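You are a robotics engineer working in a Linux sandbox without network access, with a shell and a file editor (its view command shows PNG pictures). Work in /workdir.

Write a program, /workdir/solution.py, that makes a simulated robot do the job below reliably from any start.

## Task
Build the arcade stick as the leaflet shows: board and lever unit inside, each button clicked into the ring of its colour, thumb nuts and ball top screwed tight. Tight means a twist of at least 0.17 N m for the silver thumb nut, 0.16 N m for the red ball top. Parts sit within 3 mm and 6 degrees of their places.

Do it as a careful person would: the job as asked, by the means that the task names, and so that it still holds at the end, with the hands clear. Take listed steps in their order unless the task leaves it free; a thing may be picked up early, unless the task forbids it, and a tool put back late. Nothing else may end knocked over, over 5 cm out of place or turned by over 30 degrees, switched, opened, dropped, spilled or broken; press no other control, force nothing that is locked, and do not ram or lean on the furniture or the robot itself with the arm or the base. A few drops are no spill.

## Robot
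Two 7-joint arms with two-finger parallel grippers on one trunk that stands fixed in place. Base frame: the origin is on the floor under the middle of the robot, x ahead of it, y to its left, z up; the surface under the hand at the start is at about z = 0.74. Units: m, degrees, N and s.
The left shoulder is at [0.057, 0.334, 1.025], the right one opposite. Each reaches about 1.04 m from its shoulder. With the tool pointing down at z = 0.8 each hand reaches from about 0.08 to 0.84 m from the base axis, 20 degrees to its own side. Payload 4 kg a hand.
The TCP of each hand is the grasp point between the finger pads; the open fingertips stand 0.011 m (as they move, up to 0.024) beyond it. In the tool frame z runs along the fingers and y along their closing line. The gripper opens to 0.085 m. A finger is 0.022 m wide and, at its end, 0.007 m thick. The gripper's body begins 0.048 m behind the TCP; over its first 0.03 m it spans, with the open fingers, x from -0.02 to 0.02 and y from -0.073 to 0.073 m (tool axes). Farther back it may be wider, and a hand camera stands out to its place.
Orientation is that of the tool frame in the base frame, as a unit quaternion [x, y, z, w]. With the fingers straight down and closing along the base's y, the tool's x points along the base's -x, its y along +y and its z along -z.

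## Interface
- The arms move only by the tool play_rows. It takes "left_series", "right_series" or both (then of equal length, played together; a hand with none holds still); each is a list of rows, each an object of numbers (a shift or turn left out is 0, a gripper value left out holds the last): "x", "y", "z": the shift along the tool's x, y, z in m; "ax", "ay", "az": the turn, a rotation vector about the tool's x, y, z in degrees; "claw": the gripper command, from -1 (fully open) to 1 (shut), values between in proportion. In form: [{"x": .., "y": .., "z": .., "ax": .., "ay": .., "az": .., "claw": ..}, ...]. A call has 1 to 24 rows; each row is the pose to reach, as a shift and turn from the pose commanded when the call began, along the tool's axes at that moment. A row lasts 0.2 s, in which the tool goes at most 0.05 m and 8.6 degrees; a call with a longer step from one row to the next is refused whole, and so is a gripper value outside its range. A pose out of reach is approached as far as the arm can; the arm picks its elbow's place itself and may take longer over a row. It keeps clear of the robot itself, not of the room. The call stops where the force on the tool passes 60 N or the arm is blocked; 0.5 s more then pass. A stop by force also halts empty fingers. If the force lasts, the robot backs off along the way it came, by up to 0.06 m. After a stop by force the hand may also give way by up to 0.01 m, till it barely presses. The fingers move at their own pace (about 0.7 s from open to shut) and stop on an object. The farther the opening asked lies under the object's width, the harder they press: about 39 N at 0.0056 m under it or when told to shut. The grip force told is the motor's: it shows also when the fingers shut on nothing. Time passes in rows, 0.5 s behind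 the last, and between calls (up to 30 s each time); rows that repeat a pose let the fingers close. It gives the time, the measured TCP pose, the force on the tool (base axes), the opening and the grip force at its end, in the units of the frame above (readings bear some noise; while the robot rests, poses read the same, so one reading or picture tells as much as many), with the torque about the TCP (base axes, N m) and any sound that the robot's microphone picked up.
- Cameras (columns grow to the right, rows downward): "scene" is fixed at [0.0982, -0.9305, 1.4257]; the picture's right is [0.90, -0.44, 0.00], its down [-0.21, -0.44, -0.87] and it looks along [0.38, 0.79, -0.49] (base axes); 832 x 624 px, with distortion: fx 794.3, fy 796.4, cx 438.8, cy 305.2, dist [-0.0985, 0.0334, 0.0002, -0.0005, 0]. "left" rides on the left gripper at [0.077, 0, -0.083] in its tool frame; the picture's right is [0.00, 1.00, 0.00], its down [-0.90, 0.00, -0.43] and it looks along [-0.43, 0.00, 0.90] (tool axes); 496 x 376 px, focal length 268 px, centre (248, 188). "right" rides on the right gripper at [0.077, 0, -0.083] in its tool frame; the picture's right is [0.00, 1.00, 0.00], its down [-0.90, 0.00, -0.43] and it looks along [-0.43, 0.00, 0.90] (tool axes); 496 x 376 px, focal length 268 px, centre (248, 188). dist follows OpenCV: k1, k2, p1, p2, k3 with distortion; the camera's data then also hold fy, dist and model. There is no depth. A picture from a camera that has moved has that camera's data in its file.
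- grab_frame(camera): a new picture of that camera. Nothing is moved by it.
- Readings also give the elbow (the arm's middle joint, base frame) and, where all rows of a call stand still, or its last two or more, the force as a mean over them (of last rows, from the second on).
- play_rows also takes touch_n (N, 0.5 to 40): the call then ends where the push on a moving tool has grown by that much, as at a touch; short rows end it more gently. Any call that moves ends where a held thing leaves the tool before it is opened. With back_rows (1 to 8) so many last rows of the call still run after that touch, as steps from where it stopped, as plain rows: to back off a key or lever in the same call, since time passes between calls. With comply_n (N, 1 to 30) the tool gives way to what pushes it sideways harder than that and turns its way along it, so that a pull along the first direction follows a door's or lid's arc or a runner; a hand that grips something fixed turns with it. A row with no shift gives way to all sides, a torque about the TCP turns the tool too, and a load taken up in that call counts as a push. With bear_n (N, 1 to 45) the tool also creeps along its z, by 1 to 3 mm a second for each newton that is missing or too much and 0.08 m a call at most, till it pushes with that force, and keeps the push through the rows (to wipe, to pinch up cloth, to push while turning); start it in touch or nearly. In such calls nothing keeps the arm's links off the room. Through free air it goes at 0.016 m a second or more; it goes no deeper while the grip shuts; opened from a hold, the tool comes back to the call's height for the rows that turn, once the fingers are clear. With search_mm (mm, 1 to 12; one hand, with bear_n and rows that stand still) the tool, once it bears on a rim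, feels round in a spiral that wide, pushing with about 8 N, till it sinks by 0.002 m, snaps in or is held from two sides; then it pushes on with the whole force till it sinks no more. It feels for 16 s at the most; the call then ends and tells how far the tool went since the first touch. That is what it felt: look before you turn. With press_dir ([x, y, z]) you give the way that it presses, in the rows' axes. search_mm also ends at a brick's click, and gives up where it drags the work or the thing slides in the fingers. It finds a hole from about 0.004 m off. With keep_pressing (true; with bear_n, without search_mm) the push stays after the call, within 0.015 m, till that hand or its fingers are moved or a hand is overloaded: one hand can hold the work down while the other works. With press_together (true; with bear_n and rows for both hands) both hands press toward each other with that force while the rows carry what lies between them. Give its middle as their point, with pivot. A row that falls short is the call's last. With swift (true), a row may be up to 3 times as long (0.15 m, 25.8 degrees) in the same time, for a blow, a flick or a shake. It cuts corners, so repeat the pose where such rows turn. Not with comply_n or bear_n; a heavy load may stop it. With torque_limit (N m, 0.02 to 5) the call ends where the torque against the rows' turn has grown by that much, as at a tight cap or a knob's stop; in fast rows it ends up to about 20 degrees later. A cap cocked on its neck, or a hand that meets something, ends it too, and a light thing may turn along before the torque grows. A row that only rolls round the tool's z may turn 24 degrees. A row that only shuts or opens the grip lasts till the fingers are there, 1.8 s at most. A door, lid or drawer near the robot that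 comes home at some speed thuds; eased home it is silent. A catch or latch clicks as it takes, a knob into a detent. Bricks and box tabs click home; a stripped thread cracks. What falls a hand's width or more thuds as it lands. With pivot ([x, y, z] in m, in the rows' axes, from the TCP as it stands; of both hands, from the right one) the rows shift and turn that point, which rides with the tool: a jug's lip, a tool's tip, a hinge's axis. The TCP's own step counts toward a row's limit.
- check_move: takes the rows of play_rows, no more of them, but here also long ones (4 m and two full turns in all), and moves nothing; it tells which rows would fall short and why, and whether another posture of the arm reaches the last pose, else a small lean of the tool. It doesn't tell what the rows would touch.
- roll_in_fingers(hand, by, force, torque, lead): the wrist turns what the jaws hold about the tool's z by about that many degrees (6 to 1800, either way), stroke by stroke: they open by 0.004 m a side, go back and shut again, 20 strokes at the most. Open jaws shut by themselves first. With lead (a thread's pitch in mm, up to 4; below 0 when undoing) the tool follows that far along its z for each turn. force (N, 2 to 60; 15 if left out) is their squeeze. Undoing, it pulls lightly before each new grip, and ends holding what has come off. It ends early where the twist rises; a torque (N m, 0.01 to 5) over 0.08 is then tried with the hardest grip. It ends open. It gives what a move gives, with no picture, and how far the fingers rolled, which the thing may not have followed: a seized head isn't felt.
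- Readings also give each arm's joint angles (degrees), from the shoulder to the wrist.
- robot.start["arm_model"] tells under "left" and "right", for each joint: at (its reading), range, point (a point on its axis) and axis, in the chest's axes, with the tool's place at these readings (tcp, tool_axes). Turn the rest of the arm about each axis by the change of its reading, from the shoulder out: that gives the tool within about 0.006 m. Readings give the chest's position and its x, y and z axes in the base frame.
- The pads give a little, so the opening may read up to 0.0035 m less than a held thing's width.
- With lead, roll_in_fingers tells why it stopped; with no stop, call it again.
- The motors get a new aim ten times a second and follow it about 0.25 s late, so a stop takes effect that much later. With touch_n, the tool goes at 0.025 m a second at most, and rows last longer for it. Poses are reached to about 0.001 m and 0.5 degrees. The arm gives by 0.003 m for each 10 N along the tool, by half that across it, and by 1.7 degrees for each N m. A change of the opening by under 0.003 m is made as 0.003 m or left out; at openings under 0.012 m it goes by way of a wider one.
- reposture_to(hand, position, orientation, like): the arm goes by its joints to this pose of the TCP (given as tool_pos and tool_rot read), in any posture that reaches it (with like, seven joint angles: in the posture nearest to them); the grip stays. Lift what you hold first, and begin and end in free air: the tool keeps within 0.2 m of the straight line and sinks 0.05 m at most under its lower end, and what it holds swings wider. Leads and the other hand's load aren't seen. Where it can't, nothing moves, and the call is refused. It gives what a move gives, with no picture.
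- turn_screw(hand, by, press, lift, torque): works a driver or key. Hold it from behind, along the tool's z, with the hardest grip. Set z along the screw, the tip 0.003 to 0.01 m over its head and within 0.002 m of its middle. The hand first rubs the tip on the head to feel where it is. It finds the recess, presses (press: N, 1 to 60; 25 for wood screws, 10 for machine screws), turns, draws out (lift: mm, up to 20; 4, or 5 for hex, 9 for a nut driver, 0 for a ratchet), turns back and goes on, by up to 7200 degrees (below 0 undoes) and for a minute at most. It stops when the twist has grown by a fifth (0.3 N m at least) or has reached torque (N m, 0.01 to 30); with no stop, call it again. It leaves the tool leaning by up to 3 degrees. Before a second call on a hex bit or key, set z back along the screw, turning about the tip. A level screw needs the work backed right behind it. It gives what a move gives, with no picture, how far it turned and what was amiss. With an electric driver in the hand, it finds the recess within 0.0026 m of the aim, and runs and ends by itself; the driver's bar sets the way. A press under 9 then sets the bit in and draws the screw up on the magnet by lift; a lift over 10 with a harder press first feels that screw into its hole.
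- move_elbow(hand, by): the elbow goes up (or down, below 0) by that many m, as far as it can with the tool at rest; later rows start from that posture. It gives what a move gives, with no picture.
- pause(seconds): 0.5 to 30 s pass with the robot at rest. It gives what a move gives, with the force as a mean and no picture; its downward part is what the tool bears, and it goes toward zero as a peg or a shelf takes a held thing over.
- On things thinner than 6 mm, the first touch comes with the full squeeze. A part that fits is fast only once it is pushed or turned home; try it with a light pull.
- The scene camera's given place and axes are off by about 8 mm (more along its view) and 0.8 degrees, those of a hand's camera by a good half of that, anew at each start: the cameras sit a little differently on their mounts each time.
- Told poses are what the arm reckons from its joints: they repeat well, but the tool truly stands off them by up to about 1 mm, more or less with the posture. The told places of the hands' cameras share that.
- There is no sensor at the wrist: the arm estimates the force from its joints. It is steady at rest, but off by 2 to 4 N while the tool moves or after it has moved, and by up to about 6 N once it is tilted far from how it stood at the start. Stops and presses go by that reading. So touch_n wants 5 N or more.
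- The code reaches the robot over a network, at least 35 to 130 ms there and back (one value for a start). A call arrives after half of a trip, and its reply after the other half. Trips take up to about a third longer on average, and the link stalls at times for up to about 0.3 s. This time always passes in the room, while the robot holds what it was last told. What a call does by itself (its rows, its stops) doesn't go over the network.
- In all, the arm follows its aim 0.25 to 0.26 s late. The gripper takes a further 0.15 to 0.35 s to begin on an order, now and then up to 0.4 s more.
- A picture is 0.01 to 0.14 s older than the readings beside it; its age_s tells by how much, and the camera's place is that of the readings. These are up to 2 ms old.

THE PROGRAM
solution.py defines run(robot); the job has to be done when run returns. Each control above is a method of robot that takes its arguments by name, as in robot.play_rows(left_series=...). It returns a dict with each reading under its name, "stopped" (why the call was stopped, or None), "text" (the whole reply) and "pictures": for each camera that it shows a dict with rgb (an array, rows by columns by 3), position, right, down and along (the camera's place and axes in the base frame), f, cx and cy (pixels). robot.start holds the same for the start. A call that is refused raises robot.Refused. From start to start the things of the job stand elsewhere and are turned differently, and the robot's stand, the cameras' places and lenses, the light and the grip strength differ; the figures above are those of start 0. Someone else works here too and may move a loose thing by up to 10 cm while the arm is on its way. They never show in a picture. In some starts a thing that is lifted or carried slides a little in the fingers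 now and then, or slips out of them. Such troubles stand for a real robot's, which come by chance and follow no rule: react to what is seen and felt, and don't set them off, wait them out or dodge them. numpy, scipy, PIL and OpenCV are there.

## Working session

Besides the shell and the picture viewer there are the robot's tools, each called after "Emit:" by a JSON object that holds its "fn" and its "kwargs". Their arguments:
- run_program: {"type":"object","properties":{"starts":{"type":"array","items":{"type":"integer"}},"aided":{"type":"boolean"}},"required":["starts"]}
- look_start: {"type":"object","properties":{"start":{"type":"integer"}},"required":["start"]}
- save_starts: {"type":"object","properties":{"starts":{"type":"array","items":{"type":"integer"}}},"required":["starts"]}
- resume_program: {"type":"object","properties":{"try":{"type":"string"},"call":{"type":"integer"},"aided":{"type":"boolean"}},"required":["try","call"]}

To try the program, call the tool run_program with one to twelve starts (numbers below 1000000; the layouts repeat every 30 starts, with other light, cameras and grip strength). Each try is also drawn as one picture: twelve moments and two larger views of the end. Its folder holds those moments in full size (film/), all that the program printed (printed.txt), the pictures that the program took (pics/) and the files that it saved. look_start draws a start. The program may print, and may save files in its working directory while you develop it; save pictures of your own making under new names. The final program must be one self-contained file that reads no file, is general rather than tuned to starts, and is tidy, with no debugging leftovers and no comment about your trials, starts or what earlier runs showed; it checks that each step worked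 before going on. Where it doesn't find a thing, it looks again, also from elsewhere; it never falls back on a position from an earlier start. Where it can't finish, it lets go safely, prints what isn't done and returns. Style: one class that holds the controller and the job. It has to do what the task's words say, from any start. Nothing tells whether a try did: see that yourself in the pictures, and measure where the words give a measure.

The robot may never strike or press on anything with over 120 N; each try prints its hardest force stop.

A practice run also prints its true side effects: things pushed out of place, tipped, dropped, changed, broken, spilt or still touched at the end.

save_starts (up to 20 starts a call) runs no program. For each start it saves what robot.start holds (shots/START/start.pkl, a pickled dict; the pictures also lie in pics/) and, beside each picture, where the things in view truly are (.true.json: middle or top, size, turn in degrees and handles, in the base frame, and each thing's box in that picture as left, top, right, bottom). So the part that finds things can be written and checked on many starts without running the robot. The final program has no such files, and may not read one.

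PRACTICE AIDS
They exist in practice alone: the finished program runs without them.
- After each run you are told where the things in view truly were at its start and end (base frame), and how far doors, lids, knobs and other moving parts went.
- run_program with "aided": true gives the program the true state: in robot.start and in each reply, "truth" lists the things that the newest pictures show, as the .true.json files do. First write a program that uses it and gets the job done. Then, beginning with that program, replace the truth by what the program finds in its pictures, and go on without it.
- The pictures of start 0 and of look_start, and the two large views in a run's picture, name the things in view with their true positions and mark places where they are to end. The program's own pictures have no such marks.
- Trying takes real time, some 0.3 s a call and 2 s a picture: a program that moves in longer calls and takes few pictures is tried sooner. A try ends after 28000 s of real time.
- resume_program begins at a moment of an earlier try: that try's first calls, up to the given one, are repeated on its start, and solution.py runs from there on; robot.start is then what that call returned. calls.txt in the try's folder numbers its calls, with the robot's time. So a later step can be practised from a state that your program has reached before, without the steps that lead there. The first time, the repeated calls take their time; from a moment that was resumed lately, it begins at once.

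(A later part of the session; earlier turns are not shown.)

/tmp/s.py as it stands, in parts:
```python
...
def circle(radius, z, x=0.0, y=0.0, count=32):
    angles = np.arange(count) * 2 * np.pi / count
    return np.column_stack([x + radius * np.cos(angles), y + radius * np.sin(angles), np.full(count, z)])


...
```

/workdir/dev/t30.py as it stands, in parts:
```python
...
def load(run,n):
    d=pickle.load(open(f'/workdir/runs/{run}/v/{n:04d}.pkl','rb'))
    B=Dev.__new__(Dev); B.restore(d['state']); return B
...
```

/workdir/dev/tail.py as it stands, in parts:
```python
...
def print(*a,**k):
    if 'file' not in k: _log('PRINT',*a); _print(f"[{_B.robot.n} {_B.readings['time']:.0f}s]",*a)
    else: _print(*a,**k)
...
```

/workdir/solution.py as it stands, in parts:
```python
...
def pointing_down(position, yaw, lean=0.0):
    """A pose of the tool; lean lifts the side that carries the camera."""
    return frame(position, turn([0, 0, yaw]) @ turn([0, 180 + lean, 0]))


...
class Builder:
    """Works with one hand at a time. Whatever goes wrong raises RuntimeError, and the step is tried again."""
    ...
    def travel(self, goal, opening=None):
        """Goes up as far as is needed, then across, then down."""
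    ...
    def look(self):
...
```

View /workdir/runs/057_start353/film.png

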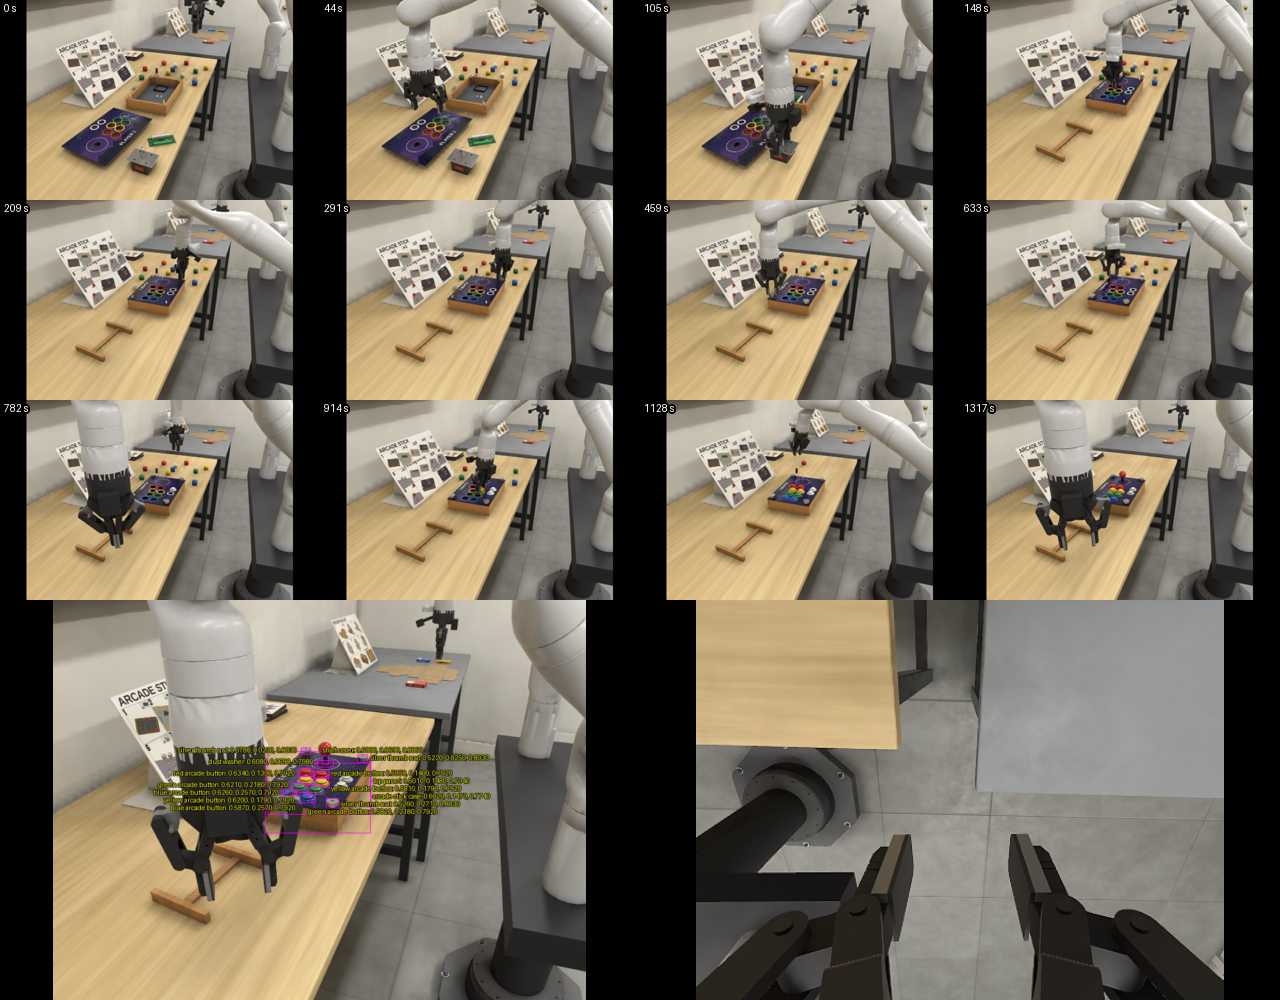

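View /workdir/runs/057_start355/film.png

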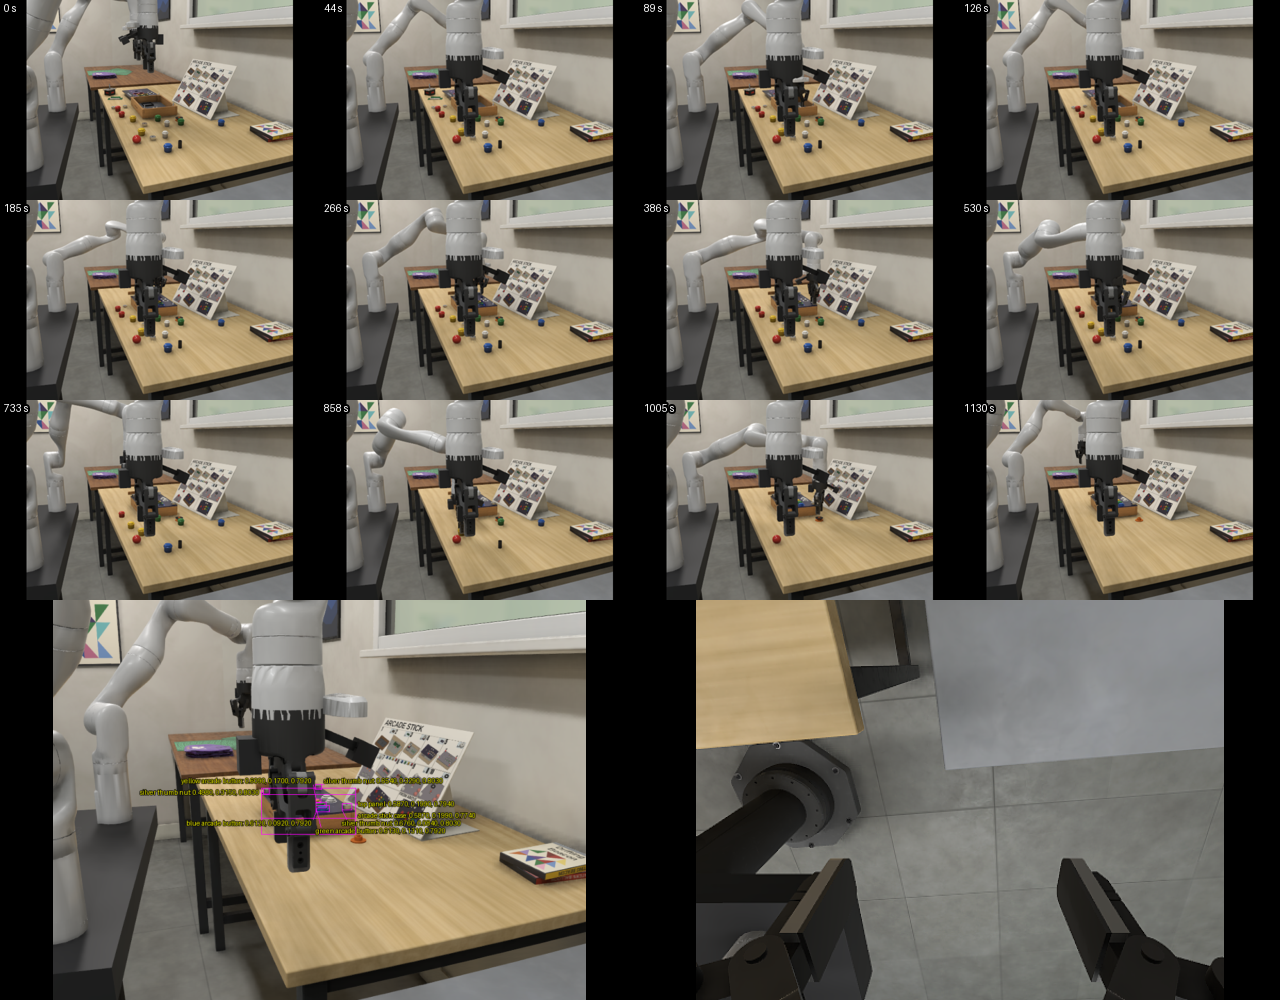

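```bash
cd /workdir && python - <<'EOF'
import glob,json,cv2,numpy as np
ims=[]
for s,p in ((353,(0.682,0.269,0.803)),(355,(0.520,0.070,0.803))):
    best=[]
    for j in sorted(glob.glob(f'runs/057_start{s}/pics/*_left.json')):
        d=json.load(open(j)); v=np.array(p)-d['position']; z=v@d['along']
        if z<=0.03: continue
        u,w=d['f']*(v@d['right'])/z+d['cx'],d['f']*(v@d['down'])/z+d['cy']
        if 25<u<470 and 20<w<200 and z<0.3: best.append((j,u,w))
    for j,u,w in best[-3:]:
        im=cv2.imread(j[:-4]+'png'); cv2.circle(im,(int(u),int(w)),34,(255,0,255),1)
        cv2.putText(im,f"{s} {j.split('/')[-1][:3]}",(3,16),0,.6,(255,0,255),2); ims.append(im)
cv2.imwrite('v/a.png',np.vstack([np.hstack(ims[:3]),np.hstack(ims[3:6])]))
EOF
```

```text
(no output)
```

View /workdir/v/a.png

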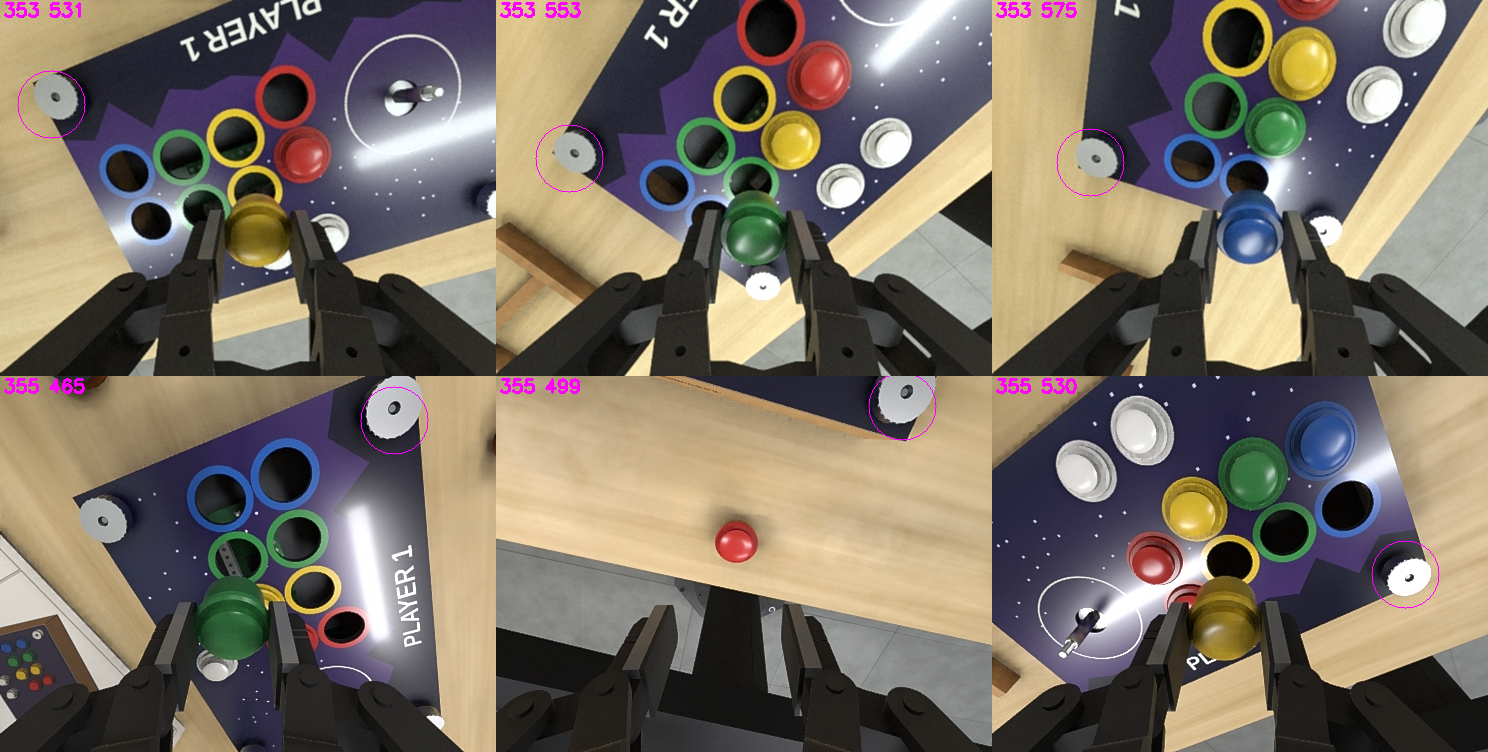

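View /workdir/v/b.png

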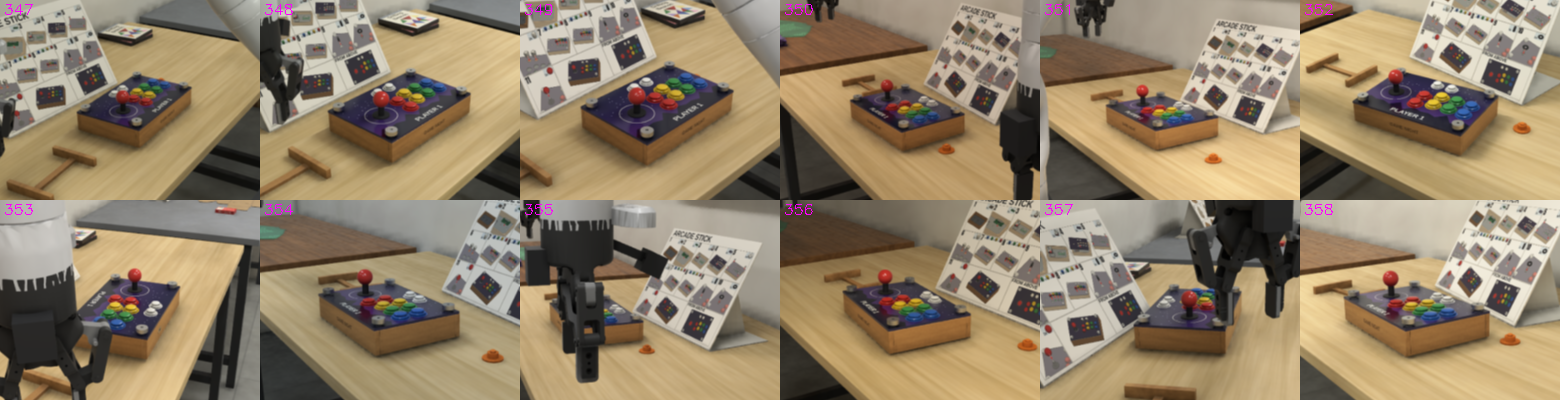

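```bash
cd /workdir && cp keep_final_057.py solution.py && cat >> solution.py <<'EOF'


def run(robot):
    b = Builder(robot)
    b.travel(pointing_down((600, 290, 1000), 100), 85)
    cv2.imwrite("end_view.png", b.look().rgb[..., ::-1])
    for t in b.readings.get("truth") or []:
        if any(k in t["name"] for k in ("ball", "nut", "white", "board")):
            print(t["name"], t["centre"])
EOF
```

```text
(no output)
```

Emit:
{"fn": "resume_program", "kwargs": {"try": "057_start355", "call": 635, "aided": true}}

```text
start 355: the program ran to its end; ended at 1134 s after 3 calls; force stops 0; side effects: none; picture: runs/058_start355/film.png
truly, at the start (base frame, m): arcade stick case middle [0.587, 0.199, 0.774], turned -85.0 degrees; encoder board middle [0.398, 0.51, 0.745], turned 169.0 degrees; lever unit middle [0.37, 0.642, 0.78], turned -47.0 degrees; top panel middle [0.571, 0.512, 0.764], turned -81.0 degrees; shaft cover middle [0.587, -0.313, 0.754], turned -108.0 degrees; dust washer middle [0.68, -0.01, 0.754], turned -82.0 degrees; silver thumb nut middle [0.441, 0.288, 0.746], turned -175.0 degrees; silver thumb nut middle [0.374, 0.278, 0.746], turned -22.0 degrees; silver thumb nut middle [0.499, -0.043, 0.746], turned 46.0 degrees; silver thumb nut middle [0.503, -0.209, 0.746], turned -98.0 degrees; red arcade button middle [0.407, 0.114, 0.755], turned 4.0 degrees; yellow arcade button middle [0.467, -0.153, 0.755], turned 109.0 degrees; green arcade button middle [0.668, -0.072, 0.755], turned -153.0 degrees; blue arcade button middle [0.535, -0.331, 0.755], turned 99.0 degrees; red arcade button middle [0.395, 0.223, 0.755], turned 37.0 degrees; yellow arcade button middle [0.454, 0.028, 0.755], turned 78.0 degrees
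truly, at the end (base frame, m): arcade stick case middle [0.587, 0.199, 0.774], turned -85.0 degrees; top panel middle [0.587, 0.199, 0.794], turned -85.0 degrees; dust washer middle [0.572, 0.276, 0.798], turned -57.0 degrees; silver thumb nut middle [0.676, 0.084, 0.803], turned -150.0 degrees; silver thumb nut middle [0.654, 0.329, 0.803], turned -53.0 degrees; silver thumb nut middle [0.498, 0.315, 0.803], turned 165.0 degrees; red arcade button middle [0.553, 0.204, 0.792], turned 23.0 degrees; yellow arcade button middle [0.571, 0.166, 0.792], turned 83.0 degrees; blue arcade button middle [0.612, 0.092, 0.792], turned -176.0 degrees; red arcade button middle [0.592, 0.208, 0.792], turned 38.0 degrees; yellow arcade button middle [0.609, 0.17, 0.792], turned 134.0 degrees; green arcade button middle [0.613, 0.131, 0.792], turned -8.0 degrees; small white button middle [0.654, 0.213, 0.792], turned 16.0 degrees; small white button middle [0.657, 0.174, 0.792], turned -43.0 degrees; red ball top middle [0.572, 0.276, 0.838], turned 159.0 degrees; leaflet middle [0.882, 0.17, 0.873], turned -79.0 degrees
encoder board [0.606, 0.153, 0.76]
silver thumb nut [0.676, 0.084, 0.803]
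silver thumb nut [0.654, 0.329, 0.803]
silver thumb nut [0.52, 0.07, 0.803]
silver thumb nut [0.498, 0.315, 0.803]
```

```bash
cd /workdir && cp keep_final_057.py solution.py && cmp solution.py runs/057_start353/solution.py && echo "identical to the tried file" && python -m py_compile solution.py && grep -c "^def run" solution.py && tail -4 solution.py && grep -cE "truth|imwrite|pickle|open\(" solution.py; grep -h "Trying again" runs/057_start*/printed.txt | sed -E 's/.*(slipped out|slid in|not where|had fallen|askew|does not take).*/\1/' | sort | uniq -c; grep -l "slipped out" runs/057_start*/printed.txt; grep -l "is built" runs/057_start*/printed.txt | wc -l
```

```text
identical to the tried file
1


def run(robot):
    Builder(robot).build()
0
      1 askew
      1 does not take
      4 had fallen
      8 not where
      2 slid in
      4 slipped out
runs/057_start350/printed.txt
runs/057_start356/printed.txt
runs/057_start358/printed.txt
12
```

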